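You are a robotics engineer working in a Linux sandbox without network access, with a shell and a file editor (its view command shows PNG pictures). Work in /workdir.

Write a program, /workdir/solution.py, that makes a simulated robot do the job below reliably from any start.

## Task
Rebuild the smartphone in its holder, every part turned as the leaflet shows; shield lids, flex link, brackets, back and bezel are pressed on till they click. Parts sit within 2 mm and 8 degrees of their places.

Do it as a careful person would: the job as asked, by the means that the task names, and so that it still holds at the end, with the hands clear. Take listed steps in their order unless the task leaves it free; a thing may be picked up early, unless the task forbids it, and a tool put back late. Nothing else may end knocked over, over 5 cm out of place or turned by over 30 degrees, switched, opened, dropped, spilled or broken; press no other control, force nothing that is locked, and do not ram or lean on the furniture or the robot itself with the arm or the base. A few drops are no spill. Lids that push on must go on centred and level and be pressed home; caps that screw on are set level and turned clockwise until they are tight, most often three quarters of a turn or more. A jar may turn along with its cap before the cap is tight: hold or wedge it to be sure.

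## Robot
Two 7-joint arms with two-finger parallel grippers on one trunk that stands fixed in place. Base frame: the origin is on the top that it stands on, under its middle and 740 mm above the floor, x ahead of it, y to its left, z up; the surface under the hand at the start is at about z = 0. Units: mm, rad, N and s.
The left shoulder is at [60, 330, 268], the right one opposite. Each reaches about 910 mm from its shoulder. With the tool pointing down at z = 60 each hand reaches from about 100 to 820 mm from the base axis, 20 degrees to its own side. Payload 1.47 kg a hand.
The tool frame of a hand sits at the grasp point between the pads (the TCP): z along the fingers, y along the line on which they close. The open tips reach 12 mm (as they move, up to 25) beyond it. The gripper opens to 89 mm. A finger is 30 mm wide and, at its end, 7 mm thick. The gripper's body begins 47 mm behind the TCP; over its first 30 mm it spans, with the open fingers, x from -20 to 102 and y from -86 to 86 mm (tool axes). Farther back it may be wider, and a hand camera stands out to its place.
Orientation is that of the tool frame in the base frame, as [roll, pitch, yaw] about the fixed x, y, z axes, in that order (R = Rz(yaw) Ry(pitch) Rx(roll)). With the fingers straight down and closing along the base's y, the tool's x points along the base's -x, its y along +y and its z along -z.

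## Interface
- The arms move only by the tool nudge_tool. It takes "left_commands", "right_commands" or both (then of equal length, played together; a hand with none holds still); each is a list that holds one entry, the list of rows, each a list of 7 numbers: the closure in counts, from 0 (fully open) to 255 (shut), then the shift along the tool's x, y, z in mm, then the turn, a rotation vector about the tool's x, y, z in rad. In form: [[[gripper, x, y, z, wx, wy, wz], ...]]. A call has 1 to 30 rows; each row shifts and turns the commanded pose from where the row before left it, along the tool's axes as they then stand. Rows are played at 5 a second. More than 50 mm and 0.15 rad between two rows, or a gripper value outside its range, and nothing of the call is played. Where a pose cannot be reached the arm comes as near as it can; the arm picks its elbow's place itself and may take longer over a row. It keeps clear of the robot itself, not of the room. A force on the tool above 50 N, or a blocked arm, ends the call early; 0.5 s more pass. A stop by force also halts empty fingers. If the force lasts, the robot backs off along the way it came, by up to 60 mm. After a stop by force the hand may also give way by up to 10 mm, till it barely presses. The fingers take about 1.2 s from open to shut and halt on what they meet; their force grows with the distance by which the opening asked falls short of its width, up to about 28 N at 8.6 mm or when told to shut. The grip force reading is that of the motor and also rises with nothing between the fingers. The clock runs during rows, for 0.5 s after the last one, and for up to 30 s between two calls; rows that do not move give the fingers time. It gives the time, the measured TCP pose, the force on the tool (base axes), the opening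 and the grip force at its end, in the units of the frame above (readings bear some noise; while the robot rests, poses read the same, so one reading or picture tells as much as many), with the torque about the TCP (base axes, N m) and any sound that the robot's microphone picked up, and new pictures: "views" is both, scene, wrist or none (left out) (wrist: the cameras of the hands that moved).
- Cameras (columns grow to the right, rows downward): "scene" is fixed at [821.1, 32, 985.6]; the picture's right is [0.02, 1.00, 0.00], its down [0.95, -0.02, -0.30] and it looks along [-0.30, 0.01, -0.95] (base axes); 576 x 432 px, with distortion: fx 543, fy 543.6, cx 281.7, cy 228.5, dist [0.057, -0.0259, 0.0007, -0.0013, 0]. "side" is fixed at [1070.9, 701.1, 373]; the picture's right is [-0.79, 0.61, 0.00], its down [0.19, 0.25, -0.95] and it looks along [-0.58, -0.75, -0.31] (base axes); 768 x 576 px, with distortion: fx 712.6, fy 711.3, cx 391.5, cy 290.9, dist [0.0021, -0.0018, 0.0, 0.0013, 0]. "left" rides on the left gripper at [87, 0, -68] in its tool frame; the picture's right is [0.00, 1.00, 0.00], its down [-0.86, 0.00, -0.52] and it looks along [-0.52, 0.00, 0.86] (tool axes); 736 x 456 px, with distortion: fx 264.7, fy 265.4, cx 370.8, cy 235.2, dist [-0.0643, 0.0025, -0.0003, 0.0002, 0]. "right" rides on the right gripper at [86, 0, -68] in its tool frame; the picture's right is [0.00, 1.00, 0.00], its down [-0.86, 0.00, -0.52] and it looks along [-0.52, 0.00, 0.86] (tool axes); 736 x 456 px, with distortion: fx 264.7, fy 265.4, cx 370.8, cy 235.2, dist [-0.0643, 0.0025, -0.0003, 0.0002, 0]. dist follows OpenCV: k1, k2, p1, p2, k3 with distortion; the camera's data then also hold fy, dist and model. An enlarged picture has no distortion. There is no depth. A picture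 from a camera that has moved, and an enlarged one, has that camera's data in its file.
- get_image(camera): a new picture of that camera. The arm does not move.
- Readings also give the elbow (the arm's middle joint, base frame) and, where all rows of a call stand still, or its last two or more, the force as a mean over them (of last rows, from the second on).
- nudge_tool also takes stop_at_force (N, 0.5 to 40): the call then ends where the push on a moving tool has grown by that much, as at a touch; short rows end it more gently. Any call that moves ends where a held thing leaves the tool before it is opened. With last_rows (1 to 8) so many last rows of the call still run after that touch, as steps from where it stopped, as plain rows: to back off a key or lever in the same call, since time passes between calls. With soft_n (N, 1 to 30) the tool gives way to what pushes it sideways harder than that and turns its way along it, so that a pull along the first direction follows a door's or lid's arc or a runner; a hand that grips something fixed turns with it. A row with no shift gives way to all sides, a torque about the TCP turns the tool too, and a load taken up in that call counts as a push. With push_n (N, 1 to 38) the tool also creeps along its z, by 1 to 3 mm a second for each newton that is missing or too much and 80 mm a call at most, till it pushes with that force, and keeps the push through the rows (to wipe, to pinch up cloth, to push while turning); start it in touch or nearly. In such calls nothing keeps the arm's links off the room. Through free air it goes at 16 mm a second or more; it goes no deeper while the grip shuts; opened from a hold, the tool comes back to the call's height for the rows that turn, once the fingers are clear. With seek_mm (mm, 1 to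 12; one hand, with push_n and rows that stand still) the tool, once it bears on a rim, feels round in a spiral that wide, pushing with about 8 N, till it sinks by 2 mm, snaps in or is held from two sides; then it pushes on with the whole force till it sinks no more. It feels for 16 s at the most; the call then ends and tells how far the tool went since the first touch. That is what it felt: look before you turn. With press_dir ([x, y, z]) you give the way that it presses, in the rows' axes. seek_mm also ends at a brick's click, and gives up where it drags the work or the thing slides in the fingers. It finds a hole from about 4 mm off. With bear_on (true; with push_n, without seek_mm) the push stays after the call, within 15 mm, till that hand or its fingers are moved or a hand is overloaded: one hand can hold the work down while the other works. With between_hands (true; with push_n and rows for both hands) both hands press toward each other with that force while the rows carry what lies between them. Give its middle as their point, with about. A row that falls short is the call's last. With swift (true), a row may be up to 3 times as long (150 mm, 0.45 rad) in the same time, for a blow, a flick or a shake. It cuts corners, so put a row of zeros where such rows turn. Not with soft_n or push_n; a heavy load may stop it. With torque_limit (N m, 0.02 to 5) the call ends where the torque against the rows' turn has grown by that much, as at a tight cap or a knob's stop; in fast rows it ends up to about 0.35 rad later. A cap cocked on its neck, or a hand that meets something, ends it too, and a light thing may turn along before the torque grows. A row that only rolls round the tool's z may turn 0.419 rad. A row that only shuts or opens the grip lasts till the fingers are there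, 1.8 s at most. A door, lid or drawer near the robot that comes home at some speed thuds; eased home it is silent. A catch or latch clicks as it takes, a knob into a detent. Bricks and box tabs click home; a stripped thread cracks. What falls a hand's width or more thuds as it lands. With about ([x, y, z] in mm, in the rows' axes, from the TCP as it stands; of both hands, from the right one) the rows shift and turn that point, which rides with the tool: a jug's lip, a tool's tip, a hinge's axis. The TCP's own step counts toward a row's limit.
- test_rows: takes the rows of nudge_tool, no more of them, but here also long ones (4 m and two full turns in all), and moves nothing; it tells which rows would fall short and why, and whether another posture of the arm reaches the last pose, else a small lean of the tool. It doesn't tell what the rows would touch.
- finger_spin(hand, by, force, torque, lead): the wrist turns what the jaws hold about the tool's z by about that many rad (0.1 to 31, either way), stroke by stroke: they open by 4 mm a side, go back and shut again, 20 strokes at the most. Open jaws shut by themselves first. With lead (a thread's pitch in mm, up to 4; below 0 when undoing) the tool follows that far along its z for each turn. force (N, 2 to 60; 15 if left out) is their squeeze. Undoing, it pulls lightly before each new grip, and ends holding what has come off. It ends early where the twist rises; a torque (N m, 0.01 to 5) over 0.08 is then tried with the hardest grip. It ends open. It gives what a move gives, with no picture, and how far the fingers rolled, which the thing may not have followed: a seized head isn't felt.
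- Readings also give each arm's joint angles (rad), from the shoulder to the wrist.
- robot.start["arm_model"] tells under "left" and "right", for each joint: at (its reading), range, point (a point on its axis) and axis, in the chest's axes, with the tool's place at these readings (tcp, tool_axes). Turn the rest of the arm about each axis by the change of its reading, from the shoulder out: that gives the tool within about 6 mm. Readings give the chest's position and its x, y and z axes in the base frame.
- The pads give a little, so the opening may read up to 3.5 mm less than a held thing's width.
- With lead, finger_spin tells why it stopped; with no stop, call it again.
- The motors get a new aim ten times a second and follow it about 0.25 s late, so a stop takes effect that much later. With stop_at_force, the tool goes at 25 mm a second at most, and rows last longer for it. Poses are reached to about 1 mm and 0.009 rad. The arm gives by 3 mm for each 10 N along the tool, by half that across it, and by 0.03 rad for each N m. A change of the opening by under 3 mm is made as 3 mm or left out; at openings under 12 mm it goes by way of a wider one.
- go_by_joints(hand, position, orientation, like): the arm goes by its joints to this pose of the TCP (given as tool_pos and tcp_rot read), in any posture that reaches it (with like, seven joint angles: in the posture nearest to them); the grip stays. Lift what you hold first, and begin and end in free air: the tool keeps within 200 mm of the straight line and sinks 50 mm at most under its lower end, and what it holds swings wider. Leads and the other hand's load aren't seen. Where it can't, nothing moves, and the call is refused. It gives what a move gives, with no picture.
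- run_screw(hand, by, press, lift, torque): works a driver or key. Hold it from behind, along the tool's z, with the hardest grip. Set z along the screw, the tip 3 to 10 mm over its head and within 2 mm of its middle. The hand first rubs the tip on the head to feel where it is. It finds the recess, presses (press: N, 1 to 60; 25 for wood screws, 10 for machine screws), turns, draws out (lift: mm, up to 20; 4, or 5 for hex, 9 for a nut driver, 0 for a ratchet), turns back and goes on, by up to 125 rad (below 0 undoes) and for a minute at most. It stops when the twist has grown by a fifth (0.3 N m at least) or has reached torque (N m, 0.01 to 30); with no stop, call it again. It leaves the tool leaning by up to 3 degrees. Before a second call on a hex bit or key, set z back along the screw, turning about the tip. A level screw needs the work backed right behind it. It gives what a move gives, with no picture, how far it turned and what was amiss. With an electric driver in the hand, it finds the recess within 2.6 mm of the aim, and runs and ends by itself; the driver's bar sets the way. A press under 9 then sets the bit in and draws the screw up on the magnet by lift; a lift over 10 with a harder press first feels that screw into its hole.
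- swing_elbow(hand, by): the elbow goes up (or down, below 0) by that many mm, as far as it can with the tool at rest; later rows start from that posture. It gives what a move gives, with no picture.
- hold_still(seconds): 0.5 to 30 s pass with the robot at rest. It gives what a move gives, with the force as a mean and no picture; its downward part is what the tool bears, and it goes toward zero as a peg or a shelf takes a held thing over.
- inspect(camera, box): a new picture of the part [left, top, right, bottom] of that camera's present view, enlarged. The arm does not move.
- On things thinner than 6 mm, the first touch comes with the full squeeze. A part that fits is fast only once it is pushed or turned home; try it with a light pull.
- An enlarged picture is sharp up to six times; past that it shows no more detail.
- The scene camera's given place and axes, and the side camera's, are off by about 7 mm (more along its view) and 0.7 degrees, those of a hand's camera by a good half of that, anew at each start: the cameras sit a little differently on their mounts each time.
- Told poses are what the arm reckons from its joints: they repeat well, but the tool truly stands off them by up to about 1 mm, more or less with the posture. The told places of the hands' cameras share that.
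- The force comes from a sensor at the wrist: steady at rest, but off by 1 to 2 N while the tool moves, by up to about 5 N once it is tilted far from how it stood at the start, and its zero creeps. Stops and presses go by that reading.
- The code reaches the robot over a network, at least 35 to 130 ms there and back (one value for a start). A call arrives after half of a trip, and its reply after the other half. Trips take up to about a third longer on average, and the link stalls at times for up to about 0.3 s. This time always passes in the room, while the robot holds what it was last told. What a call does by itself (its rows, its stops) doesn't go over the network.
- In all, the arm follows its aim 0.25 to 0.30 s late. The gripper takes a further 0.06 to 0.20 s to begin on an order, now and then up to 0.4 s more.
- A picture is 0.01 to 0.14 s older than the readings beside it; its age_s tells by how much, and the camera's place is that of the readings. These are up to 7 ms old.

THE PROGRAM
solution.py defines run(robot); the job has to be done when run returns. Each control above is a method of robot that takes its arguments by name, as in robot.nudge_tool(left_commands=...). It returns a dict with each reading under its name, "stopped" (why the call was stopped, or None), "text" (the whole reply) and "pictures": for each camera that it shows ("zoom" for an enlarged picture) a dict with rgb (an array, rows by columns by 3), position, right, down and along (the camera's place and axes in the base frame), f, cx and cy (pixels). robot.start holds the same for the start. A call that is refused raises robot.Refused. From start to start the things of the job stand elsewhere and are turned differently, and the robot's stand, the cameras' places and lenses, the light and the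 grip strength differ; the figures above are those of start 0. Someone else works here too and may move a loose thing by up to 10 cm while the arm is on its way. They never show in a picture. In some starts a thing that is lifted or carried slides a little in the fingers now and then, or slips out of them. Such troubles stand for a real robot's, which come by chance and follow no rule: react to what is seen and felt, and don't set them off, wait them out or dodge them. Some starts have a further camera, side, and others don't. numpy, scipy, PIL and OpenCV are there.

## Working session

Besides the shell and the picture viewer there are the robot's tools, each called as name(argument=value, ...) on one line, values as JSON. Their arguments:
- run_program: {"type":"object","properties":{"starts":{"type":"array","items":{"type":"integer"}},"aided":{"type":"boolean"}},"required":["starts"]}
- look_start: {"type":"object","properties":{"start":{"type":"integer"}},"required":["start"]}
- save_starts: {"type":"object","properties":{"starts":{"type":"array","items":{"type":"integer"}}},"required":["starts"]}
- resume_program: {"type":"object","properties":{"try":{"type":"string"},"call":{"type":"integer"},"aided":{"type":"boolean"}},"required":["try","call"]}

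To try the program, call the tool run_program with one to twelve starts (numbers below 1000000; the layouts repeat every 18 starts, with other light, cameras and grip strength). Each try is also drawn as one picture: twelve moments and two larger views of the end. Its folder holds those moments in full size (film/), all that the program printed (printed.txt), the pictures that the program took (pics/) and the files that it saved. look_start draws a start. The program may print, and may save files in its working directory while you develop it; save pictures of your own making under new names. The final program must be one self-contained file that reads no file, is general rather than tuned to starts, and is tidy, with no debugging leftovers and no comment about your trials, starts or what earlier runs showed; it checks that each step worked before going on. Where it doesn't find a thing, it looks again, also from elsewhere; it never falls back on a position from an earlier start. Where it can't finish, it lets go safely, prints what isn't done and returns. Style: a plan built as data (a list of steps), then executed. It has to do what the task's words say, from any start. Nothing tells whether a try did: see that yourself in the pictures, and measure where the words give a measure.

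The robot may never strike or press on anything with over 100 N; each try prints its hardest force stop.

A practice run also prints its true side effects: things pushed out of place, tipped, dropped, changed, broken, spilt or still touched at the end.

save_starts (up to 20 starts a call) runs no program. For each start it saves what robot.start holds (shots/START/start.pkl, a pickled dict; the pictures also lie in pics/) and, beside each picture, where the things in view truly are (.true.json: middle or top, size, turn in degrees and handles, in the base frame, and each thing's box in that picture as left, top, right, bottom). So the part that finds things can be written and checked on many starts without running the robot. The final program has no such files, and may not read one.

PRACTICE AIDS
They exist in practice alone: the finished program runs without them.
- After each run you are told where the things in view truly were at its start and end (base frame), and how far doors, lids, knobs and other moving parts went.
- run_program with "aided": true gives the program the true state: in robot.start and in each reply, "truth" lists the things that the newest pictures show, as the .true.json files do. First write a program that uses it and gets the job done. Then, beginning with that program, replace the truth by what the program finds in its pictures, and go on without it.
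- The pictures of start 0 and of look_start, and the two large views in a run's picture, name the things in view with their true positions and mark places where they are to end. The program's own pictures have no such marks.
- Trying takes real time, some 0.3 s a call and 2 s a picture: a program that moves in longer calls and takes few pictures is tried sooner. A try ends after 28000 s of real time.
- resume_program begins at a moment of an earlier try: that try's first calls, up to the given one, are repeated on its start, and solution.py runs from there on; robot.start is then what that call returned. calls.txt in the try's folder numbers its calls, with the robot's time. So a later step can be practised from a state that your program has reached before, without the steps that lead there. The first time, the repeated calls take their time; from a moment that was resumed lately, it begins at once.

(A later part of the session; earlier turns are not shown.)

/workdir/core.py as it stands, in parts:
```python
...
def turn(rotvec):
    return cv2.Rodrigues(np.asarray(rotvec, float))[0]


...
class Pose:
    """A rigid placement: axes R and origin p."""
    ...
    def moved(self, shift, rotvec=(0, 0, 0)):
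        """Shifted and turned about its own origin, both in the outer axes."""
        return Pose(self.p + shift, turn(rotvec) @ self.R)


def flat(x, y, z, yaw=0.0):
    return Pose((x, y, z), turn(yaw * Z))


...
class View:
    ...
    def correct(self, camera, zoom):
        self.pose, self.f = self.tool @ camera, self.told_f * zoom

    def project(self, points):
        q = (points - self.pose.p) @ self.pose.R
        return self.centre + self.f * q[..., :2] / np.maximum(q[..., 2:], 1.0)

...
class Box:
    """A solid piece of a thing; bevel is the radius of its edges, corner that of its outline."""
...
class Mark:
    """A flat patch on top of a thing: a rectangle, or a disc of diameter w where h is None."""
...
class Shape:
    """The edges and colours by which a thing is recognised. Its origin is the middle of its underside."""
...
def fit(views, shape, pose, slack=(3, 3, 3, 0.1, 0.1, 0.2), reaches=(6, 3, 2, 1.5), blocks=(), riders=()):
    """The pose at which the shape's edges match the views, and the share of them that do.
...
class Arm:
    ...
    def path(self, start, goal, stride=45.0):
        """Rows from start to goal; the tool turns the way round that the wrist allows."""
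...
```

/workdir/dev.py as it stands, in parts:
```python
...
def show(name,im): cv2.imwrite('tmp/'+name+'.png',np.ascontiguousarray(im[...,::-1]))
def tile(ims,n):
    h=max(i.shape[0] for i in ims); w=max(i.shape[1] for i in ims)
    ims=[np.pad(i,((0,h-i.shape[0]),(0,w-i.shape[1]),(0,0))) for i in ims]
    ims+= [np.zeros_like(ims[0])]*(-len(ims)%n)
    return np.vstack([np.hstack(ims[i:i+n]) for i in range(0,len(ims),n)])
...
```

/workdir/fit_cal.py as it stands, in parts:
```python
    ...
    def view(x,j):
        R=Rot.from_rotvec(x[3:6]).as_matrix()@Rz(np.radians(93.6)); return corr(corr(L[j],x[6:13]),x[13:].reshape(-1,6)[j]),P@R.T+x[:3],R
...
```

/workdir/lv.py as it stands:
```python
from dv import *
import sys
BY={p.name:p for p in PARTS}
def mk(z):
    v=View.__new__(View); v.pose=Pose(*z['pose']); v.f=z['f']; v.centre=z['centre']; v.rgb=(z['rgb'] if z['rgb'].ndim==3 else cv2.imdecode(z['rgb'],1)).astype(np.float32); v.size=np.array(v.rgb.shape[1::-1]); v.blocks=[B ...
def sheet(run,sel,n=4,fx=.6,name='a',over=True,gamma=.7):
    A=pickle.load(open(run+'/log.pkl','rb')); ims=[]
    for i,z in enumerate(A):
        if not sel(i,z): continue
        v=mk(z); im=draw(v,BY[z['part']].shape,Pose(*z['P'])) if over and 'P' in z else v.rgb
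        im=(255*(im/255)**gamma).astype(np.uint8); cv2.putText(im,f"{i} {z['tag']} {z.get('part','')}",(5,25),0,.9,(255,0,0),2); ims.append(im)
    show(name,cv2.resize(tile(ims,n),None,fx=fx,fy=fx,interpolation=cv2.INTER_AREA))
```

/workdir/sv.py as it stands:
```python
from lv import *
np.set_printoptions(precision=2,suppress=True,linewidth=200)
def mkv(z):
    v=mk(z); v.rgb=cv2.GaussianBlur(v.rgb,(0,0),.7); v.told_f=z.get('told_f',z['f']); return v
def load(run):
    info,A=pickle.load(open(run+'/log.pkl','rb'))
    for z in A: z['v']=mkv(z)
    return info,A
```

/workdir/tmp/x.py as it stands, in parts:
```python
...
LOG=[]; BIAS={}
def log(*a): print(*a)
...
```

run_program(starts=[1,3,5,7,8,9,11,12,13], aided=true)

```text
start 1: the program ran to its end; ended at 84 s after 92 calls; force stops 0; side effects: none; picture: runs/026_start1/film.png
truly, at the start (base frame, mm): clamped phone frame middle [485.0, 0.0, 18.0], turned 90.0 degrees; main camera middle [628.0, -169.0, 7.0], turned -64.0 degrees; wide camera middle [644.0, 85.0, 7.0], turned 28.0 degrees; front camera middle [615.0, -264.0, 7.0], turned -157.0 degrees; earpiece middle [443.0, -205.0, 9.0], turned -171.0 degrees; ringer module middle [633.0, 8.0, 7.0], turned 166.0 degrees; headphone jack middle [659.0, -50.0, 7.0], turned 116.0 degrees; vibration unit middle [582.0, 211.0, 7.0], turned -32.0 degrees; antenna module middle [679.0, -222.0, 4.0], turned -34.0 degrees; fingerprint sensor middle [622.0, -346.0, 7.0], turned 163.0 degrees; green main board middle [530.0, -170.0, 15.0], turned 90.0 degrees; blue charging board middle [546.0, 140.0, 16.0], turned 90.0 degrees; smartphone battery middle [565.0, -270.0, 16.0], turned 90.0 degrees; large shield lid middle [610.0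, -130.0, 15.0], turned 90.0 degrees; small shield lid middle [610.0, -190.0, 15.0], turned 90.0 degrees; main flex link middle [480.0, 210.0, 14.0], turned 90.0 degrees
truly, at the end (base frame, mm): clamped phone frame middle [485.0, 0.0, 18.0], turned 90.0 degrees; main camera middle [628.0, -169.0, 7.0], turned -64.0 degrees; wide camera middle [644.0, 85.0, 7.0], turned 28.0 degrees; front camera middle [615.0, -264.0, 7.0], turned -157.0 degrees; earpiece middle [443.0, -205.0, 9.0], turned -171.0 degrees; ringer module middle [633.0, 8.0, 7.0], turned 166.0 degrees; headphone jack middle [659.0, -50.0, 7.0], turned 116.0 degrees; vibration unit middle [582.0, 211.0, 7.0], turned -32.0 degrees; antenna module middle [679.0, -222.0, 4.0], turned -34.0 degrees; fingerprint sensor middle [622.0, -346.0, 7.0], turned 163.0 degrees; green main board middle [530.0, -170.0, 15.0], turned 90.0 degrees; blue charging board middle [546.0, 140.0, 16.0], turned 90.0 degrees; smartphone battery middle [565.0, -270.0, 16.0], turned 90.0 degrees; large shield lid middle [610.0, -130.0, 15.0], turned 90.0 degrees; small shield lid middle [610.0, -190.0, 15.0], turned 90.0 degrees; main flex link middle [480.0, 210.0, 14.0], turned 90.0 degrees
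      TEXT right hand out of reach, approached as far as the arm can: row 8 (row 8: joint 7 at its end (1 is at the shoulder); short by 3.0 mm and 0.087 rad)
      TEXT right joints allow a turn about the tool's z of: [6.109, 0.0]
      TEXT left joints allow a turn about the tool's z of: [3.665, -2.793]
cal [485.1    0.21  30.24] [ 0.04 -0.03 89.86] [ 84.84   0.36 -65.15] 1.0003997196209546
      TEXT right hand out of reach, approached as far as the arm can: row 14 (row 14: the arm would meet the robot's body; short by 17.0 mm and 0.105 rad)
      TEXT right hand out of reach, approached as far as the arm can: row 4 (row 4: joint 2, 7 at its end (1 is at the shoulder); short by 8.0 mm and 0.07 rad)
cal [485.05   0.59  31.03] [-0.11 -0.01 90.12] [ 87.76  -4.51 -71.92] 1.0004510995713203

start 3: the program ran to its end; ended at 94 s after 97 calls; force stops 0; side effects: none; picture: runs/026_start3/film.png
truly, at the start (base frame, mm): clamped phone frame middle [475.0, 33.0, 18.0], turned -84.0 degrees; main camera middle [325.0, -99.0, 7.0], turned -163.0 degrees; wide camera middle [590.0, -181.0, 7.0], turned 41.0 degrees; front camera middle [373.0, -304.0, 7.0], turned -81.0 degrees; earpiece middle [553.0, -153.0, 7.0], turned 109.0 degrees; ringer module middle [307.0, -45.0, 7.0], turned 154.0 degrees; headphone jack middle [605.0, -90.0, 7.0], turned -129.0 degrees; vibration unit middle [569.0, 223.0, 7.0], turned 163.0 degrees; antenna module middle [630.0, -243.0, 5.0], turned 103.0 degrees; fingerprint sensor middle [380.0, -224.0, 7.0], turned -102.0 degrees; green main board middle [483.0, -157.0, 15.0], turned 90.0 degrees; blue charging board middle [497.0, 153.0, 16.0], turned 90.0 degrees; smartphone battery middle [519.0, -257.0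, 16.0], turned 90.0 degrees; large shield lid middle [563.0, -117.0, 15.0], turned 90.0 degrees; small shield lid middle [563.0, -177.0, 15.0], turned 90.0 degrees; main flex link middle [432.0, 223.0, 14.0], turned 90.0 degrees
truly, at the end (base frame, mm): clamped phone frame middle [475.0, 33.0, 18.0], turned -84.0 degrees; main camera middle [325.0, -99.0, 7.0], turned -163.0 degrees; wide camera middle [590.0, -181.0, 7.0], turned 41.0 degrees; front camera middle [373.0, -304.0, 7.0], turned -81.0 degrees; earpiece middle [553.0, -153.0, 7.0], turned 109.0 degrees; ringer module middle [307.0, -45.0, 7.0], turned 154.0 degrees; headphone jack middle [605.0, -90.0, 7.0], turned -129.0 degrees; vibration unit middle [569.0, 223.0, 7.0], turned 163.0 degrees; antenna module middle [630.0, -243.0, 5.0], turned 103.0 degrees; fingerprint sensor middle [380.0, -224.0, 7.0], turned -102.0 degrees; green main board middle [483.0, -157.0, 15.0], turned 90.0 degrees; blue charging board middle [497.0, 153.0, 16.0], turned 90.0 degrees; smartphone battery middle [519.0, -257.0, 16.0], turned 90.0 degrees; large shield lid middle [563.0, -117.0, 15.0], turned 90.0 degrees; small shield lid middle [563.0, -177.0, 15.0], turned 90.0 degrees; main flex link middle [432.0, 223.0, 14.0], turned 90.0 degrees
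      TEXT right joints allow a turn about the tool's z of: [5.411, -1.92]
      TEXT left joints allow a turn about the tool's z of: [3.665, -2.793]
cal [474.74  33.46  29.88] [ -0.     0.03 -84.38] [ 86.75   0.19 -67.59] 1.0004153163492056
      TEXT the left upper arm leant on something, up to 8 N
cal [474.5   33.23  30.48] [ -0.04   0.05 -84.26] [ 85.4    0.82 -69.84] 1.0025086182037524

start 5: the program ran to its end; ended at 97 s after 96 calls; force stops 0; side effects: none; picture: runs/026_start5/film.png
truly, at the start (base frame, mm): clamped phone frame middle [533.0, 82.0, 18.0], turned -96.0 degrees; main camera middle [349.0, 126.0, 7.0], turned 3.0 degrees; wide camera middle [688.0, 15.0, 3.0], turned 85.0 degrees; front camera middle [592.0, -220.0, 7.0], turned -4.0 degrees; earpiece middle [371.0, 240.0, 7.0], turned -140.0 degrees; ringer module middle [366.0, 282.0, 7.0], turned 156.0 degrees; headphone jack middle [580.0, 469.0, 7.0], turned -141.0 degrees; vibration unit middle [634.0, 395.0, 7.0], turned -80.0 degrees; antenna module middle [532.0, -108.0, 7.0], turned -66.0 degrees; fingerprint sensor middle [633.0, -152.0, 7.0], turned 115.0 degrees; green main board middle [530.0, -70.0, 15.0], turned 90.0 degrees; blue charging board middle [546.0, 240.0, 16.0], turned 90.0 degrees; smartphone battery middle [565.0, -170.0, 16.0], turned 90.0 degrees; large shield lid middle [610.0, -30.0, 15.0], turned 90.0 degrees; small shield lid middle [610.0, -90.0, 15.0], turned 90.0 degrees; main flex link middle [480.0, 310.0, 14.0], turned 90.0 degrees
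truly, at the end (base frame, mm): clamped phone frame middle [533.0, 82.0, 18.0], turned -96.0 degrees; main camera middle [349.0, 126.0, 7.0], turned 3.0 degrees; wide camera middle [688.0, 15.0, 3.0], turned 85.0 degrees; front camera middle [592.0, -220.0, 7.0], turned -4.0 degrees; earpiece middle [371.0, 240.0, 7.0], turned -140.0 degrees; ringer module middle [366.0, 282.0, 7.0], turned 156.0 degrees; headphone jack middle [580.0, 469.0, 7.0], turned -141.0 degrees; vibration unit middle [634.0, 395.0, 7.0], turned -80.0 degrees; antenna module middle [532.0, -108.0, 7.0], turned -66.0 degrees; fingerprint sensor middle [633.0, -152.0, 7.0], turned 115.0 degrees; green main board middle [530.0, -70.0, 15.0], turned 90.0 degrees; blue charging board middle [546.0, 240.0, 16.0], turned 90.0 degrees; smartphone battery middle [565.0, -170.0, 16.0], turned 90.0 degrees; large shield lid middle [610.0, -30.0, 15.0], turned 90.0 degrees; small shield lid middle [610.0, -90.0, 15.0], turned 90.0 degrees; main flex link middle [480.0, 310.0, 14.0], turned 90.0 degrees
      TEXT right joints allow a turn about the tool's z of: [6.283, -1.92]
      TEXT left joints allow a turn about the tool's z of: [3.491, -3.142]
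cal [533.18  81.82  30.48] [  0.02  -0.06 -96.1 ] [ 88.33   0.1  -66.23] 0.9993338693466772
cal [532.66  81.71  30.52] [ -0.11   0.02 -95.89] [ 90.42   2.47 -71.44] 1.0001875182030995

start 7: the program ran to its end; ended at 102 s after 99 calls; force stops 0; side effects: none; picture: runs/026_start7/film.png
truly, at the start (base frame, mm): clamped phone frame middle [485.0, 100.0, 18.0], turned 90.0 degrees; main camera middle [622.0, -47.0, 7.0], turned -103.0 degrees; wide camera middle [360.0, 144.0, 7.0], turned -90.0 degrees; front camera middle [636.0, -119.0, 7.0], turned 37.0 degrees; earpiece middle [619.0, 70.0, 7.0], turned 36.0 degrees; ringer module middle [385.0, 13.0, 7.0], turned -20.0 degrees; headphone jack middle [688.0, 182.0, 3.0], turned 167.0 degrees; vibration unit middle [358.0, 357.0, 7.0], turned 177.0 degrees; antenna module middle [467.0, -4.0, 7.0], turned 104.0 degrees; fingerprint sensor middle [408.0, -133.0, 7.0], turned -37.0 degrees; green main board middle [530.0, -70.0, 15.0], turned 90.0 degrees; blue charging board middle [546.0, 240.0, 16.0], turned 90.0 degrees; smartphone battery middle [565.0, -170.0, 16.0], turned 90.0 degrees; large shield lid middle [610.0, -30.0, 15.0], turned 90.0 degrees; small shield lid middle [610.0, -90.0, 15.0], turned 90.0 degrees; main flex link middle [480.0, 310.0, 14.0], turned 90.0 degrees
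truly, at the end (base frame, mm): clamped phone frame middle [485.0, 100.0, 18.0], turned 90.0 degrees; main camera middle [622.0, -47.0, 7.0], turned -103.0 degrees; wide camera middle [360.0, 144.0, 7.0], turned -90.0 degrees; front camera middle [636.0, -119.0, 7.0], turned 37.0 degrees; earpiece middle [619.0, 70.0, 7.0], turned 36.0 degrees; ringer module middle [385.0, 13.0, 7.0], turned -20.0 degrees; headphone jack middle [688.0, 182.0, 3.0], turned 167.0 degrees; vibration unit middle [358.0, 357.0, 7.0], turned 177.0 degrees; antenna module middle [467.0, -4.0, 7.0], turned 104.0 degrees; fingerprint sensor middle [408.0, -133.0, 7.0], turned -37.0 degrees; green main board middle [530.0, -70.0, 15.0], turned 90.0 degrees; blue charging board middle [546.0, 240.0, 16.0], turned 90.0 degrees; smartphone battery middle [565.0, -170.0, 16.0], turned 90.0 degrees; large shield lid middle [610.0, -30.0, 15.0], turned 90.0 degrees; small shield lid middle [610.0, -90.0, 15.0], turned 90.0 degrees; main flex link middle [480.0, 310.0, 14.0], turned 90.0 degrees
      TEXT right joints allow a turn about the tool's z of: [6.283, -1.745]
      TEXT left joints allow a turn about the tool's z of: [3.491, -3.142]
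cal [484.94  99.82  30.38] [ 0.01 -0.   89.99] [ 82.58   0.51 -63.26] 1.000595278492843
cal [485.   100.35  30.65] [ 0.01 -0.03 89.88] [ 84.18  -1.76 -71.21] 1.0007595759167438

start 8: the program ran to its end; ended at 99 s after 92 calls; force stops 0; side effects: none; picture: runs/026_start8/film.png
truly, at the start (base frame, mm): clamped phone frame middle [561.0, -38.0, 18.0], turned -94.0 degrees; main camera middle [363.0, 25.0, 7.0], turned 139.0 degrees; wide camera middle [403.0, -128.0, 7.0], turned -18.0 degrees; front camera middle [477.0, -310.0, 7.0], turned 20.0 degrees; earpiece middle [346.0, -167.0, 7.0], turned 1.0 degrees; ringer module middle [631.0, 381.0, 7.0], turned 128.0 degrees; headphone jack middle [672.0, 146.0, 6.0], turned -132.0 degrees; vibration unit middle [362.0, 289.0, 7.0], turned -124.0 degrees; antenna module middle [363.0, -11.0, 7.0], turned 6.0 degrees; fingerprint sensor middle [579.0, -228.0, 7.0], turned -107.0 degrees; green main board middle [530.0, -170.0, 15.0], turned 90.0 degrees; blue charging board middle [546.0, 140.0, 16.0], turned 90.0 degrees; smartphone battery middle [565.0, -270.0, 16.0], turned 90.0 degrees; large shield lid middle [610.0, -130.0, 15.0], turned 90.0 degrees; small shield lid middle [610.0, -190.0, 15.0], turned 90.0 degrees; main flex link middle [480.0, 210.0, 14.0], turned 90.0 degrees
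truly, at the end (base frame, mm): clamped phone frame middle [561.0, -38.0, 18.0], turned -94.0 degrees; main camera middle [363.0, 25.0, 7.0], turned 139.0 degrees; wide camera middle [403.0, -128.0, 7.0], turned -18.0 degrees; front camera middle [477.0, -310.0, 7.0], turned 20.0 degrees; earpiece middle [346.0, -167.0, 7.0], turned 1.0 degrees; ringer module middle [631.0, 381.0, 7.0], turned 128.0 degrees; headphone jack middle [672.0, 146.0, 6.0], turned -132.0 degrees; vibration unit middle [362.0, 289.0, 7.0], turned -124.0 degrees; antenna module middle [363.0, -11.0, 7.0], turned 6.0 degrees; fingerprint sensor middle [579.0, -228.0, 7.0], turned -107.0 degrees; green main board middle [530.0, -170.0, 15.0], turned 90.0 degrees; blue charging board middle [546.0, 140.0, 16.0], turned 90.0 degrees; smartphone battery middle [565.0, -270.0, 16.0], turned 90.0 degrees; large shield lid middle [610.0, -130.0, 15.0], turned 90.0 degrees; small shield lid middle [610.0, -190.0, 15.0], turned 90.0 degrees; main flex link middle [480.0, 210.0, 14.0], turned 90.0 degrees
      TEXT right joints allow a turn about the tool's z of: [6.283, -1.92]
      TEXT left joints allow a turn about the tool's z of: [3.665, -2.793]
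cal [561.09 -37.87  30.33] [  0.05   0.05 -94.04] [ 86.02  -0.56 -67.15] 1.000518413394968
cal [560.83 -37.47  30.17] [ -0.03   0.03 -94.05] [ 86.53   0.71 -61.64] 0.999914269806177

start 9: the program ran to its end; ended at 92 s after 96 calls; force stops 0; side effects: none; picture: runs/026_start9/film.png
truly, at the start (base frame, mm): clamped phone frame middle [488.0, -64.0, 18.0], turned 89.0 degrees; main camera middle [406.0, 84.0, 7.0], turned -129.0 degrees; wide camera middle [658.0, -252.0, 7.0], turned -163.0 degrees; front camera middle [473.0, -326.0, 7.0], turned 134.0 degrees; earpiece middle [676.0, -23.0, 6.0], turned -126.0 degrees; ringer module middle [365.0, 83.0, 7.0], turned 144.0 degrees; headphone jack middle [618.0, -27.0, 7.0], turned -122.0 degrees; vibration unit middle [348.0, 266.0, 7.0], turned -39.0 degrees; antenna module middle [571.0, -196.0, 7.0], turned -123.0 degrees; fingerprint sensor middle [481.0, -219.0, 7.0], turned 110.0 degrees; green main board middle [530.0, -170.0, 15.0], turned 90.0 degrees; blue charging board middle [546.0, 140.0, 16.0], turned 90.0 degrees; smartphone battery middle [565.0, -270.0, 16.0], turned 90.0 degrees; large shield lid middle [610.0, -130.0, 15.0], turned 90.0 degrees; small shield lid middle [610.0, -190.0, 15.0], turned 90.0 degrees; main flex link middle [480.0, 210.0, 14.0], turned 90.0 degrees
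truly, at the end (base frame, mm): clamped phone frame middle [488.0, -64.0, 18.0], turned 89.0 degrees; main camera middle [406.0, 84.0, 7.0], turned -129.0 degrees; wide camera middle [658.0, -252.0, 7.0], turned -163.0 degrees; front camera middle [473.0, -326.0, 7.0], turned 134.0 degrees; earpiece middle [676.0, -23.0, 6.0], turned -126.0 degrees; ringer module middle [365.0, 83.0, 7.0], turned 144.0 degrees; headphone jack middle [618.0, -27.0, 7.0], turned -122.0 degrees; vibration unit middle [348.0, 266.0, 7.0], turned -39.0 degrees; antenna module middle [571.0, -196.0, 7.0], turned -123.0 degrees; fingerprint sensor middle [481.0, -219.0, 7.0], turned 110.0 degrees; green main board middle [530.0, -170.0, 15.0], turned 90.0 degrees; blue charging board middle [546.0, 140.0, 16.0], turned 90.0 degrees; smartphone battery middle [565.0, -270.0, 16.0], turned 90.0 degrees; large shield lid middle [610.0, -130.0, 15.0], turned 90.0 degrees; small shield lid middle [610.0, -190.0, 15.0], turned 90.0 degrees; main flex link middle [480.0, 210.0, 14.0], turned 90.0 degrees
      TEXT right joints allow a turn about the tool's z of: [6.283, -1.92]
      TEXT left joints allow a turn about the tool's z of: [3.491, -3.142]
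cal [488.35 -63.46  30.22] [-0.01 -0.04 88.74] [ 87.71   1.73 -69.05] 1.001347546341793
cal [488.77 -64.15  30.97] [ 0.03 -0.09 88.8 ] [ 87.79   6.03 -71.06] 1.000602222698591

start 11: the program ran to its end; ended at 95 s after 97 calls; force stops 0; side effects: none; picture: runs/026_start11/film.png
truly, at the start (base frame, mm): clamped phone frame middle [500.0, 116.0, 18.0], turned 85.0 degrees; main camera middle [673.0, -23.0, 6.0], turned -48.0 degrees; wide camera middle [647.0, -99.0, 7.0], turned 135.0 degrees; front camera middle [508.0, -132.0, 7.0], turned 117.0 degrees; earpiece middle [350.0, 137.0, 7.0], turned 143.0 degrees; ringer module middle [659.0, 85.0, 7.0], turned 86.0 degrees; headphone jack middle [365.0, 267.0, 7.0], turned 167.0 degrees; vibration unit middle [353.0, 354.0, 7.0], turned -60.0 degrees; antenna module middle [503.0, -77.0, 7.0], turned -18.0 degrees; fingerprint sensor middle [443.0, -241.0, 7.0], turned -111.0 degrees; green main board middle [530.0, -70.0, 15.0], turned 90.0 degrees; blue charging board middle [546.0, 240.0, 16.0], turned 90.0 degrees; smartphone battery middle [565.0, -170.0, 16.0], turned 90.0 degrees; large shield lid middle [610.0, -30.0, 15.0], turned 90.0 degrees; small shield lid middle [610.0, -90.0, 15.0], turned 90.0 degrees; main flex link middle [480.0, 310.0, 14.0], turned 90.0 degrees
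truly, at the end (base frame, mm): clamped phone frame middle [500.0, 116.0, 18.0], turned 85.0 degrees; main camera middle [673.0, -23.0, 6.0], turned -48.0 degrees; wide camera middle [647.0, -99.0, 7.0], turned 135.0 degrees; front camera middle [508.0, -132.0, 7.0], turned 117.0 degrees; earpiece middle [350.0, 137.0, 7.0], turned 143.0 degrees; ringer module middle [659.0, 85.0, 7.0], turned 86.0 degrees; headphone jack middle [365.0, 267.0, 7.0], turned 167.0 degrees; vibration unit middle [353.0, 354.0, 7.0], turned -60.0 degrees; antenna module middle [503.0, -77.0, 7.0], turned -18.0 degrees; fingerprint sensor middle [443.0, -241.0, 7.0], turned -111.0 degrees; green main board middle [530.0, -70.0, 15.0], turned 90.0 degrees; blue charging board middle [546.0, 240.0, 16.0], turned 90.0 degrees; smartphone battery middle [565.0, -170.0, 16.0], turned 90.0 degrees; large shield lid middle [610.0, -30.0, 15.0], turned 90.0 degrees; small shield lid middle [610.0, -90.0, 15.0], turned 90.0 degrees; main flex link middle [480.0, 310.0, 14.0], turned 90.0 degrees
      TEXT right joints allow a turn about the tool's z of: [6.283, -1.745]
      TEXT left joints allow a turn about the tool's z of: [3.491, -2.967]
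cal [499.88 115.88  30.26] [ 0.03  0.01 85.18] [ 86.36  -4.61 -67.11] 1.0003453114290557
cal [499.82 115.78  30.26] [ 0.05 -0.03 85.2 ] [ 86.15  -2.27 -72.6 ] 1.0026273722540102

start 12: the program ran to its end; ended at 91 s after 104 calls; force stops 0; side effects: none; picture: runs/026_start12/film.png
truly, at the start (base frame, mm): clamped phone frame middle [500.0, 79.0, 18.0], turned 84.0 degrees; main camera middle [501.0, -155.0, 7.0], turned -77.0 degrees; wide camera middle [580.0, -142.0, 7.0], turned -31.0 degrees; front camera middle [456.0, -289.0, 7.0], turned -168.0 degrees; earpiece middle [301.0, 146.0, 7.0], turned 79.0 degrees; ringer module middle [401.0, -78.0, 11.0], turned 27.0 degrees; headphone jack middle [549.0, 440.0, 7.0], turned 6.0 degrees; vibration unit middle [534.0, 258.0, 7.0], turned -170.0 degrees; antenna module middle [317.0, -51.0, 7.0], turned -62.0 degrees; fingerprint sensor middle [381.0, -238.0, 7.0], turned -91.0 degrees; green main board middle [480.0, -120.0, 15.0], turned 90.0 degrees; blue charging board middle [496.0, 190.0, 16.0], turned 90.0 degrees; smartphone battery middle [515.0, -220.0, 16.0], turned 90.0 degrees; large shield lid middle [560.0, -80.0, 15.0], turned 90.0 degrees; small shield lid middle [560.0, -140.0, 15.0], turned 90.0 degrees; main flex link middle [430.0, 260.0, 14.0], turned 90.0 degrees
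truly, at the end (base frame, mm): clamped phone frame middle [500.0, 79.0, 18.0], turned 84.0 degrees; main camera middle [501.0, -155.0, 7.0], turned -77.0 degrees; wide camera middle [580.0, -142.0, 7.0], turned -31.0 degrees; front camera middle [456.0, -289.0, 7.0], turned -168.0 degrees; earpiece middle [301.0, 146.0, 7.0], turned 79.0 degrees; ringer module middle [401.0, -78.0, 11.0], turned 27.0 degrees; headphone jack middle [549.0, 440.0, 7.0], turned 6.0 degrees; vibration unit middle [534.0, 258.0, 7.0], turned -170.0 degrees; antenna module middle [317.0, -51.0, 7.0], turned -62.0 degrees; fingerprint sensor middle [381.0, -238.0, 7.0], turned -91.0 degrees; green main board middle [480.0, -120.0, 15.0], turned 90.0 degrees; blue charging board middle [496.0, 190.0, 16.0], turned 90.0 degrees; smartphone battery middle [515.0, -220.0, 16.0], turned 90.0 degrees; large shield lid middle [560.0, -80.0, 15.0], turned 90.0 degrees; small shield lid middle [560.0, -140.0, 15.0], turned 90.0 degrees; main flex link middle [430.0, 260.0, 14.0], turned 90.0 degrees
      TEXT right joints allow a turn about the tool's z of: [6.283, -1.745]
      TEXT left joints allow a turn about the tool's z of: [3.665, -2.793]
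cal [500.35  79.37  30.8 ] [-0.04  0.05 83.91] [ 92.21   1.56 -71.6 ] 1.0017335410790744
cal [499.77  79.38  30.26] [ 0.01 -0.   83.73] [ 87.37  -2.32 -65.6 ] 1.000370580797173

start 13: the program ran to its end; ended at 89 s after 93 calls; force stops 0; side effects: none; picture: runs/026_start13/film.png
truly, at the start (base frame, mm): clamped phone frame middle [485.0, 0.0, 18.0], turned 90.0 degrees; main camera middle [669.0, -69.0, 7.0], turned 79.0 degrees; wide camera middle [407.0, -88.0, 7.0], turned -14.0 degrees; front camera middle [546.0, -225.0, 7.0], turned 119.0 degrees; earpiece middle [344.0, -259.0, 7.0], turned -45.0 degrees; ringer module middle [653.0, 4.0, 7.0], turned 118.0 degrees; headphone jack middle [613.0, 102.0, 7.0], turned 128.0 degrees; vibration unit middle [576.0, 298.0, 7.0], turned 25.0 degrees; antenna module middle [329.0, -316.0, 3.0], turned 173.0 degrees; fingerprint sensor middle [603.0, -224.0, 7.0], turned -64.0 degrees; green main board middle [530.0, -170.0, 15.0], turned 90.0 degrees; blue charging board middle [546.0, 140.0, 16.0], turned 90.0 degrees; smartphone battery middle [565.0, -270.0, 16.0], turned 90.0 degrees; large shield lid middle [610.0, -130.0, 15.0], turned 90.0 degrees; small shield lid middle [610.0, -190.0, 15.0], turned 90.0 degrees; main flex link middle [480.0, 210.0, 14.0], turned 90.0 degrees
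truly, at the end (base frame, mm): clamped phone frame middle [485.0, 0.0, 18.0], turned 90.0 degrees; main camera middle [669.0, -69.0, 7.0], turned 79.0 degrees; wide camera middle [407.0, -88.0, 7.0], turned -14.0 degrees; front camera middle [546.0, -225.0, 7.0], turned 119.0 degrees; earpiece middle [344.0, -259.0, 7.0], turned -45.0 degrees; ringer module middle [653.0, 4.0, 7.0], turned 118.0 degrees; headphone jack middle [613.0, 102.0, 7.0], turned 128.0 degrees; vibration unit middle [576.0, 298.0, 7.0], turned 25.0 degrees; antenna module middle [329.0, -316.0, 3.0], turned 173.0 degrees; fingerprint sensor middle [603.0, -224.0, 7.0], turned -64.0 degrees; green main board middle [530.0, -170.0, 15.0], turned 90.0 degrees; blue charging board middle [546.0, 140.0, 16.0], turned 90.0 degrees; smartphone battery middle [565.0, -270.0, 16.0], turned 90.0 degrees; large shield lid middle [610.0, -130.0, 15.0], turned 90.0 degrees; small shield lid middle [610.0, -190.0, 15.0], turned 90.0 degrees; main flex link middle [480.0, 210.0, 14.0], turned 90.0 degrees
      TEXT right joints allow a turn about the tool's z of: [6.283, -1.745]
      TEXT left joints allow a turn about the tool's z of: [3.665, -2.793]
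cal [485.24  -0.06  30.49] [ 0.02 -0.04 89.88] [ 90.41   2.06 -75.71] 0.9997029249519256
cal [484.87  -0.29  30.53] [ 0.05  0.   89.92] [ 90.68   1.21 -72.95] 1.0005751989479164
```

```bash
cd /workdir
cat > tmp/v.py <<'E'
import sys; sys.path.insert(0,'.')
from sv import *
ims=[]
for s in (1,3,5,7,8,9):
    info,A=load(f'runs/026_start{s}')
    ims+=[cv2.imdecode(z['rgb'],1) for z in A if z['tag']=='leaf2' and z['side']=='left']
show('a',cv2.resize(tile(ims,3),None,fx=.65,fy=.65,interpolation=cv2.INTER_AREA))
E
python tmp/v.py
```

```text
(no output)
```

View /workdir/tmp/a.png

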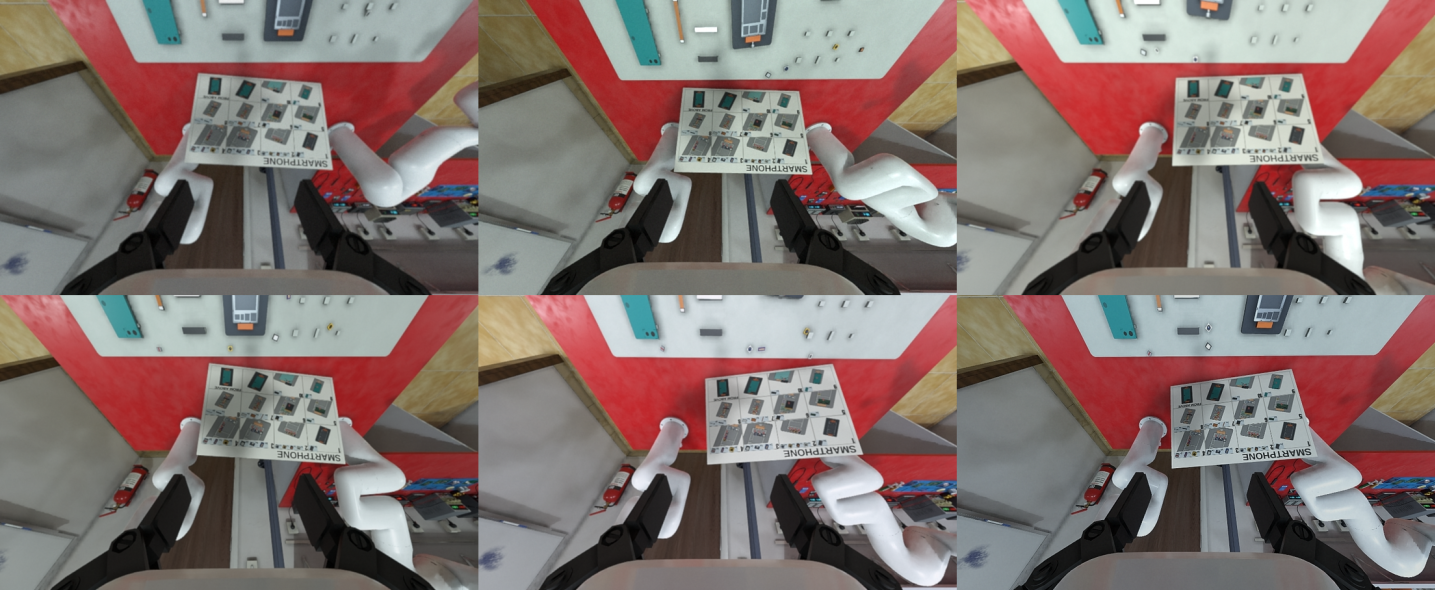

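```bash
cd /workdir; cat > tmp/v.py <<'E'
import sys,time; sys.path.insert(0,'.')
from sv import *
for s in range(18):
    st=pickle.load(open(f'shots/{s}/start.pkl','rb')); print(s,*[np.array(st[k+'_'+n]) for k in('left','right') for n in('joint angles','tool_pos')],st['chest position'])
SHEET=Shape(Box(0,0,420,297,0,0.1,outline=False),Mark(0,0,420,297,0),step=8)
def sheet_at(x,y,yaw): return flat(x,y,0,yaw+np.pi/2)@Pose((0,0,0),turn(np.radians(60)*X))@Pose((0,148.5,0))
def find_sheet(view):
    gx,gy=(cv2.Sobel(np.sqrt(view.rgb),cv2.CV_32F,*d) for d in((1,0),(0,1)))
    t=np.dstack([np.sum(gx*gx-gy*gy,2),np.sum(2*gx*gy,2)]); f=cv2.GaussianBlur(t/(np.linalg.norm(t,axis=2,keepdims=True)+10),(0,0),2)
    sh=np.array([(x,y,0) for x in range(220,400,6) for y in range(-360,361,6)]); out=[]
    for yaw in np.arange(-.3,.31,.025):
        P=sheet_at(0,0,yaw); a,b=(view.project(P(SHEET.point+k*SHEET.along)+sh[:,None]) for k in(0,1))
        ang=2*np.arctan2(*(b-a).T[::-1]).T; g=cv2.remap(f,a.astype(np.float32),None,cv2.INTER_LINEAR)
        sc=-np.mean(g[...,0]*np.cos(ang)+g[...,1]*np.sin(ang),1); out.append((sc.max(),P.moved(sh[sc.argmax()])))
    sc,P=max(out,key=lambda o:o[0])
    return sc,*fit([view],SHEET,P,(10,10,3,.01,.01,.05))
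L={}
for s in (1,3,5,7,8,9,11,12,13):
    info,A=load(f'runs/026_start{s}')
    for z in A:
        if z['tag']=='leaf2':
            v=z['v']
            for cal in(0,1):
                if cal: c=info['cal'][z['side']]; v.correct(Pose(c[0],c[1]),c[2])
                t=time.time(); sc,P,score=find_sheet(v); L[s]=(P.p,P.R)
                if cal or z['side']=='left': print(s,z['side'],cal,round(sc,2),round(score,2),P([(-210,148.5,0),(210,148.5,0),(0,-148.5,0)]).ravel().round(),round(np.degrees(P.tilt),1),round(time.time()-t,1))
pickle.dump(L,open('tmp/leaf2.pkl','wb'))
E
python tmp/v.py
```

```text
0 [ 0.64 -0.42 -0.3   2.29 -0.13  1.25 -2.73] [404.  226.8 276.1] [ 1.44 -0.44 -0.9   2.2  -0.36  1.25 -2.44] [ 428.  -175.9  260.3] [-0.0, 0.0, 267.9]
1 [ 0.82 -0.23 -0.14  2.04 -0.03  1.34 -2.45] [384.2  76.9 313.8] [ 1.41 -0.54 -1.27  2.06 -0.53  1.3  -2.8 ] [ 499.8 -366.5  254.4] [0.0, 0.1, 268.1]
2 [ 0.92 -0.51 -0.31  2.14 -0.15  1.49 -2.48] [354.2 167.2 351.5] [ 1.44 -0.45 -0.9   2.2  -0.36  1.25 -2.44] [ 427.8 -177.3  259.3] [-0.2, 0.0, 267.8]
3 [ 0.78 -0.26 -0.12  2.08 -0.03  1.31 -2.47] [382.4  86.4 304.7] [-1.15  1.08  1.94  1.69 -1.02  1.83 -2.43] [ 549.7 -330.9  305.6] [-0.0, -0.2, 268.0]
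4 [ 0.68 -0.21 -0.24  2.2  -0.06  1.15 -2.67] [434.3 160.  247.1] [ 1.46 -0.31 -0.88  2.06 -0.24  1.29 -2.48] [ 440.1 -142.2  288.3] [0.1, -0.0, 268.2]
5 [ 1.44 -0.64 -0.91  2.29 -0.51  1.32 -2.37] [410.6 214.1 254.3] [ 0.53 -0.08 -0.01  2.04  0.    1.18 -2.62] [ 450.9 -103.7  257.3] [0.1, 0.2, 268.0]
6 [ 1.07 -0.47 -0.42  2.2  -0.19  1.38 -2.41] [363.7 144.2 312.5] [ 1.38 -0.59 -0.87  2.28 -0.46  1.3  -2.41] [ 412.  -211.7  258.9] [-0.0, 0.0, 268.2]
7 [ 1.44 -0.8  -0.78  2.12 -0.53  1.64 -2.34] [390.  249.2 342.7] [ 0.77 -0.24 -0.1   2.13 -0.03  1.25 -2.46] [382.8 -82.4 284.8] [0.1, -0.1, 268.0]
8 [ 0.84 -0.27 -0.18  1.98 -0.05  1.44 -2.46] [380.4  93.3 347.5] [ 1.4  -0.54 -0.88  2.24 -0.42  1.29 -2.42] [ 418.5 -197.7  262.5] [0.0, 0.1, 268.1]
9 [ 1.06 -0.35 -0.38  2.09 -0.13  1.38 -2.41] [375.8 111.1 323.5] [ 1.46 -0.69 -1.02  2.21 -0.59  1.38 -2.44] [ 439.3 -262.3  262. ] [0.1, -0.0, 268.1]
10 [ 0.7  -0.23 -0.03  1.95 -0.01  1.42 -2.47] [383.9  75.2 343.9] [ 1.09 -0.66 -0.43  2.19 -0.26  1.56 -2.4 ] [ 338.2 -198.6  355.3] [-0.0, -0.0, 268.0]
11 [ 1.22 -0.8  -0.72  2.29 -0.49  1.52 -2.44] [376.1 269.9 304.6] [ 1.08 -0.42 -0.41  2.12 -0.16  1.41 -2.41] [ 369.1 -130.8  328.7] [-0.0, -0.0, 268.0]
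12 [ 0.68 -0.28 -0.26  2.15 -0.07  1.26 -2.68] [428.1 175.8 287.3] [ 1.05 -0.44 -0.39  2.11 -0.16  1.44 -2.42] [ 366.  -138.6  339.9] [-0.0, -0.0, 268.1]
13 [ 0.57 -0.13  0.15  1.92  0.02  1.35 -2.43] [390.3  35.6 319.6] [ 1.5  -0.85 -0.89  2.08 -0.63  1.66 -2.39] [ 418.2 -281.6  331.8] [-0.0, 0.1, 267.9]
14 [ 0.66 -0.31 -0.27  2.29 -0.09  1.15 -2.7 ] [420.1 193.9 247.5] [ 0.83 -0.16 -0.33  2.08 -0.05  1.21 -2.62] [ 443.4 -131.6  270.3] [0.1, -0.1, 268.0]
15 [ 1.15 -0.69 -0.66  2.21 -0.4   1.51 -2.5 ] [384.5 257.1 324.5] [ 0.56 -0.1  -0.05  2.06 -0.01  1.18 -2.63] [ 448.4 -114.3  260.5] [-0.0, 0.2, 267.9]
16 [ 0.46 -0.39 -0.35  2.31 -0.14  1.2  -2.95] [425.8 307.8 259.3] [ 0.96 -0.4  -0.32  2.19 -0.13  1.33 -2.45] [ 369.4 -130.5  304.2] [-0.0, -0.0, 268.1]
17 [ 1.1  -0.67 -0.44  2.2  -0.27  1.57 -2.4 ] [335.3 201.9 354. ] [ 0.44 -0.05  0.1   2.03  0.01  1.16 -2.6 ] [452.7 -92.3 251. ] [0.0, 0.2, 267.9]
1 left 0 0.43 0.98 [ 132. -148.  268.  162.  271.  268.  299.   50.   13.] 59.1 2.0
1 left 1 0.51 0.98 [ 127. -145.  265.  160.  274.  266.  296.   53.   11.] 59.2 1.9
1 right 1 0.19 0.52 [ 192. -451.  256.  191.  -31.  258.  339. -240.   -1.] 60.2 1.9
3 left 0 0.51 1.0 [ 105. -167.  266.  117.  253.  266.  263.   38.   11.] 59.2 1.8
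3 left 1 0.53 1.0 [ 104. -166.  264.  117.  254.  266.  263.   40.   10.] 59.2 1.9
3 right 1 0.54 1.0 [ 107. -154.  267.  144.  264.  264.  275.   40.   10.] 59.5 1.8
5 left 0 0.5 0.86 [ 164. -228.  264.  152.  191.  261.  305.  -16.    4.] 60.4 1.8
5 left 1 0.52 0.99 [ 159. -230.  267.  148.  190.  267.  305.  -16.   12.] 59.3 1.8
5 right 1 0.5 1.0 [ 159. -230.  266.  146.  189.  265.  304.  -16.   10.] 59.2 1.9
7 left 0 0.44 0.99 [ 136. -186.  267.  178.  232.  269.  309.    9.   13.] 59.1 1.8
7 left 1 0.51 0.99 [ 130. -187.  265.  173.  230.  266.  303.    6.   10.] 59.1 1.8
7 right 1 0.55 0.99 [ 131. -186.  267.  173.  232.  265.  303.    6.   10.] 59.3 1.8
8 left 0 0.54 1.0 [ 175. -265.  265.  132.  153.  269.  303.  -38.   11.] 59.6 1.8
8 left 1 0.56 1.0 [ 177. -267.  264.  132.  151.  267.  304.  -40.   10.] 59.5 1.8
8 right 1 0.5 0.97 [ 176. -267.  266.  129.  151.  266.  304.  -41.   11.] 59.1 1.8
9 left 0 0.58 0.99 [ 159. -218.  261.  104.  198.  262.  283.   11.    7.] 58.8 1.7
9 left 1 0.55 0.99 [ 155. -218.  264.  102.  198.  265.  278.   10.    9.] 59.4 1.7
9 right 1 0.52 1.0 [ 155. -218.  266.  101.  198.  265.  279.    9.   10.] 59.3 1.8
11 left 0 0.46 1.0 [ 163. -190.  266.  146.  229.  267.  306.   26.   11.] 59.3 1.8
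11 left 1 0.5 1.0 [ 163. -186.  265.  146.  234.  266.  306.   31.   10.] 59.2 1.8
11 right 1 0.56 0.99 [ 165. -186.  266.  145.  234.  265.  306.   30.   10.] 59.4 1.8
12 left 0 0.58 1.0 [ 113. -194.  262.  113.  226.  263.  266.   17.    8.] 59.0 1.9
12 left 1 0.53 1.0 [ 121. -199.  266.  117.  221.  265.  271.   12.   10.] 59.2 1.9
12 right 1 0.54 1.0 [ 126. -208.  266.  122.  212.  264.  275.    3.    9.] 59.4 1.8
13 left 0 0.64 0.99 [ 172. -228.  256.  145.  191.  261.  310.   -6.    4.] 59.2 1.9
13 left 1 0.53 0.99 [ 175. -231.  266.  150.  188.  268.  313.  -11.   11.] 59.4 1.9
13 right 1 0.5 0.99 [ 174. -231.  266.  148.  188.  265.  313.  -12.   11.] 59.2 1.8
```

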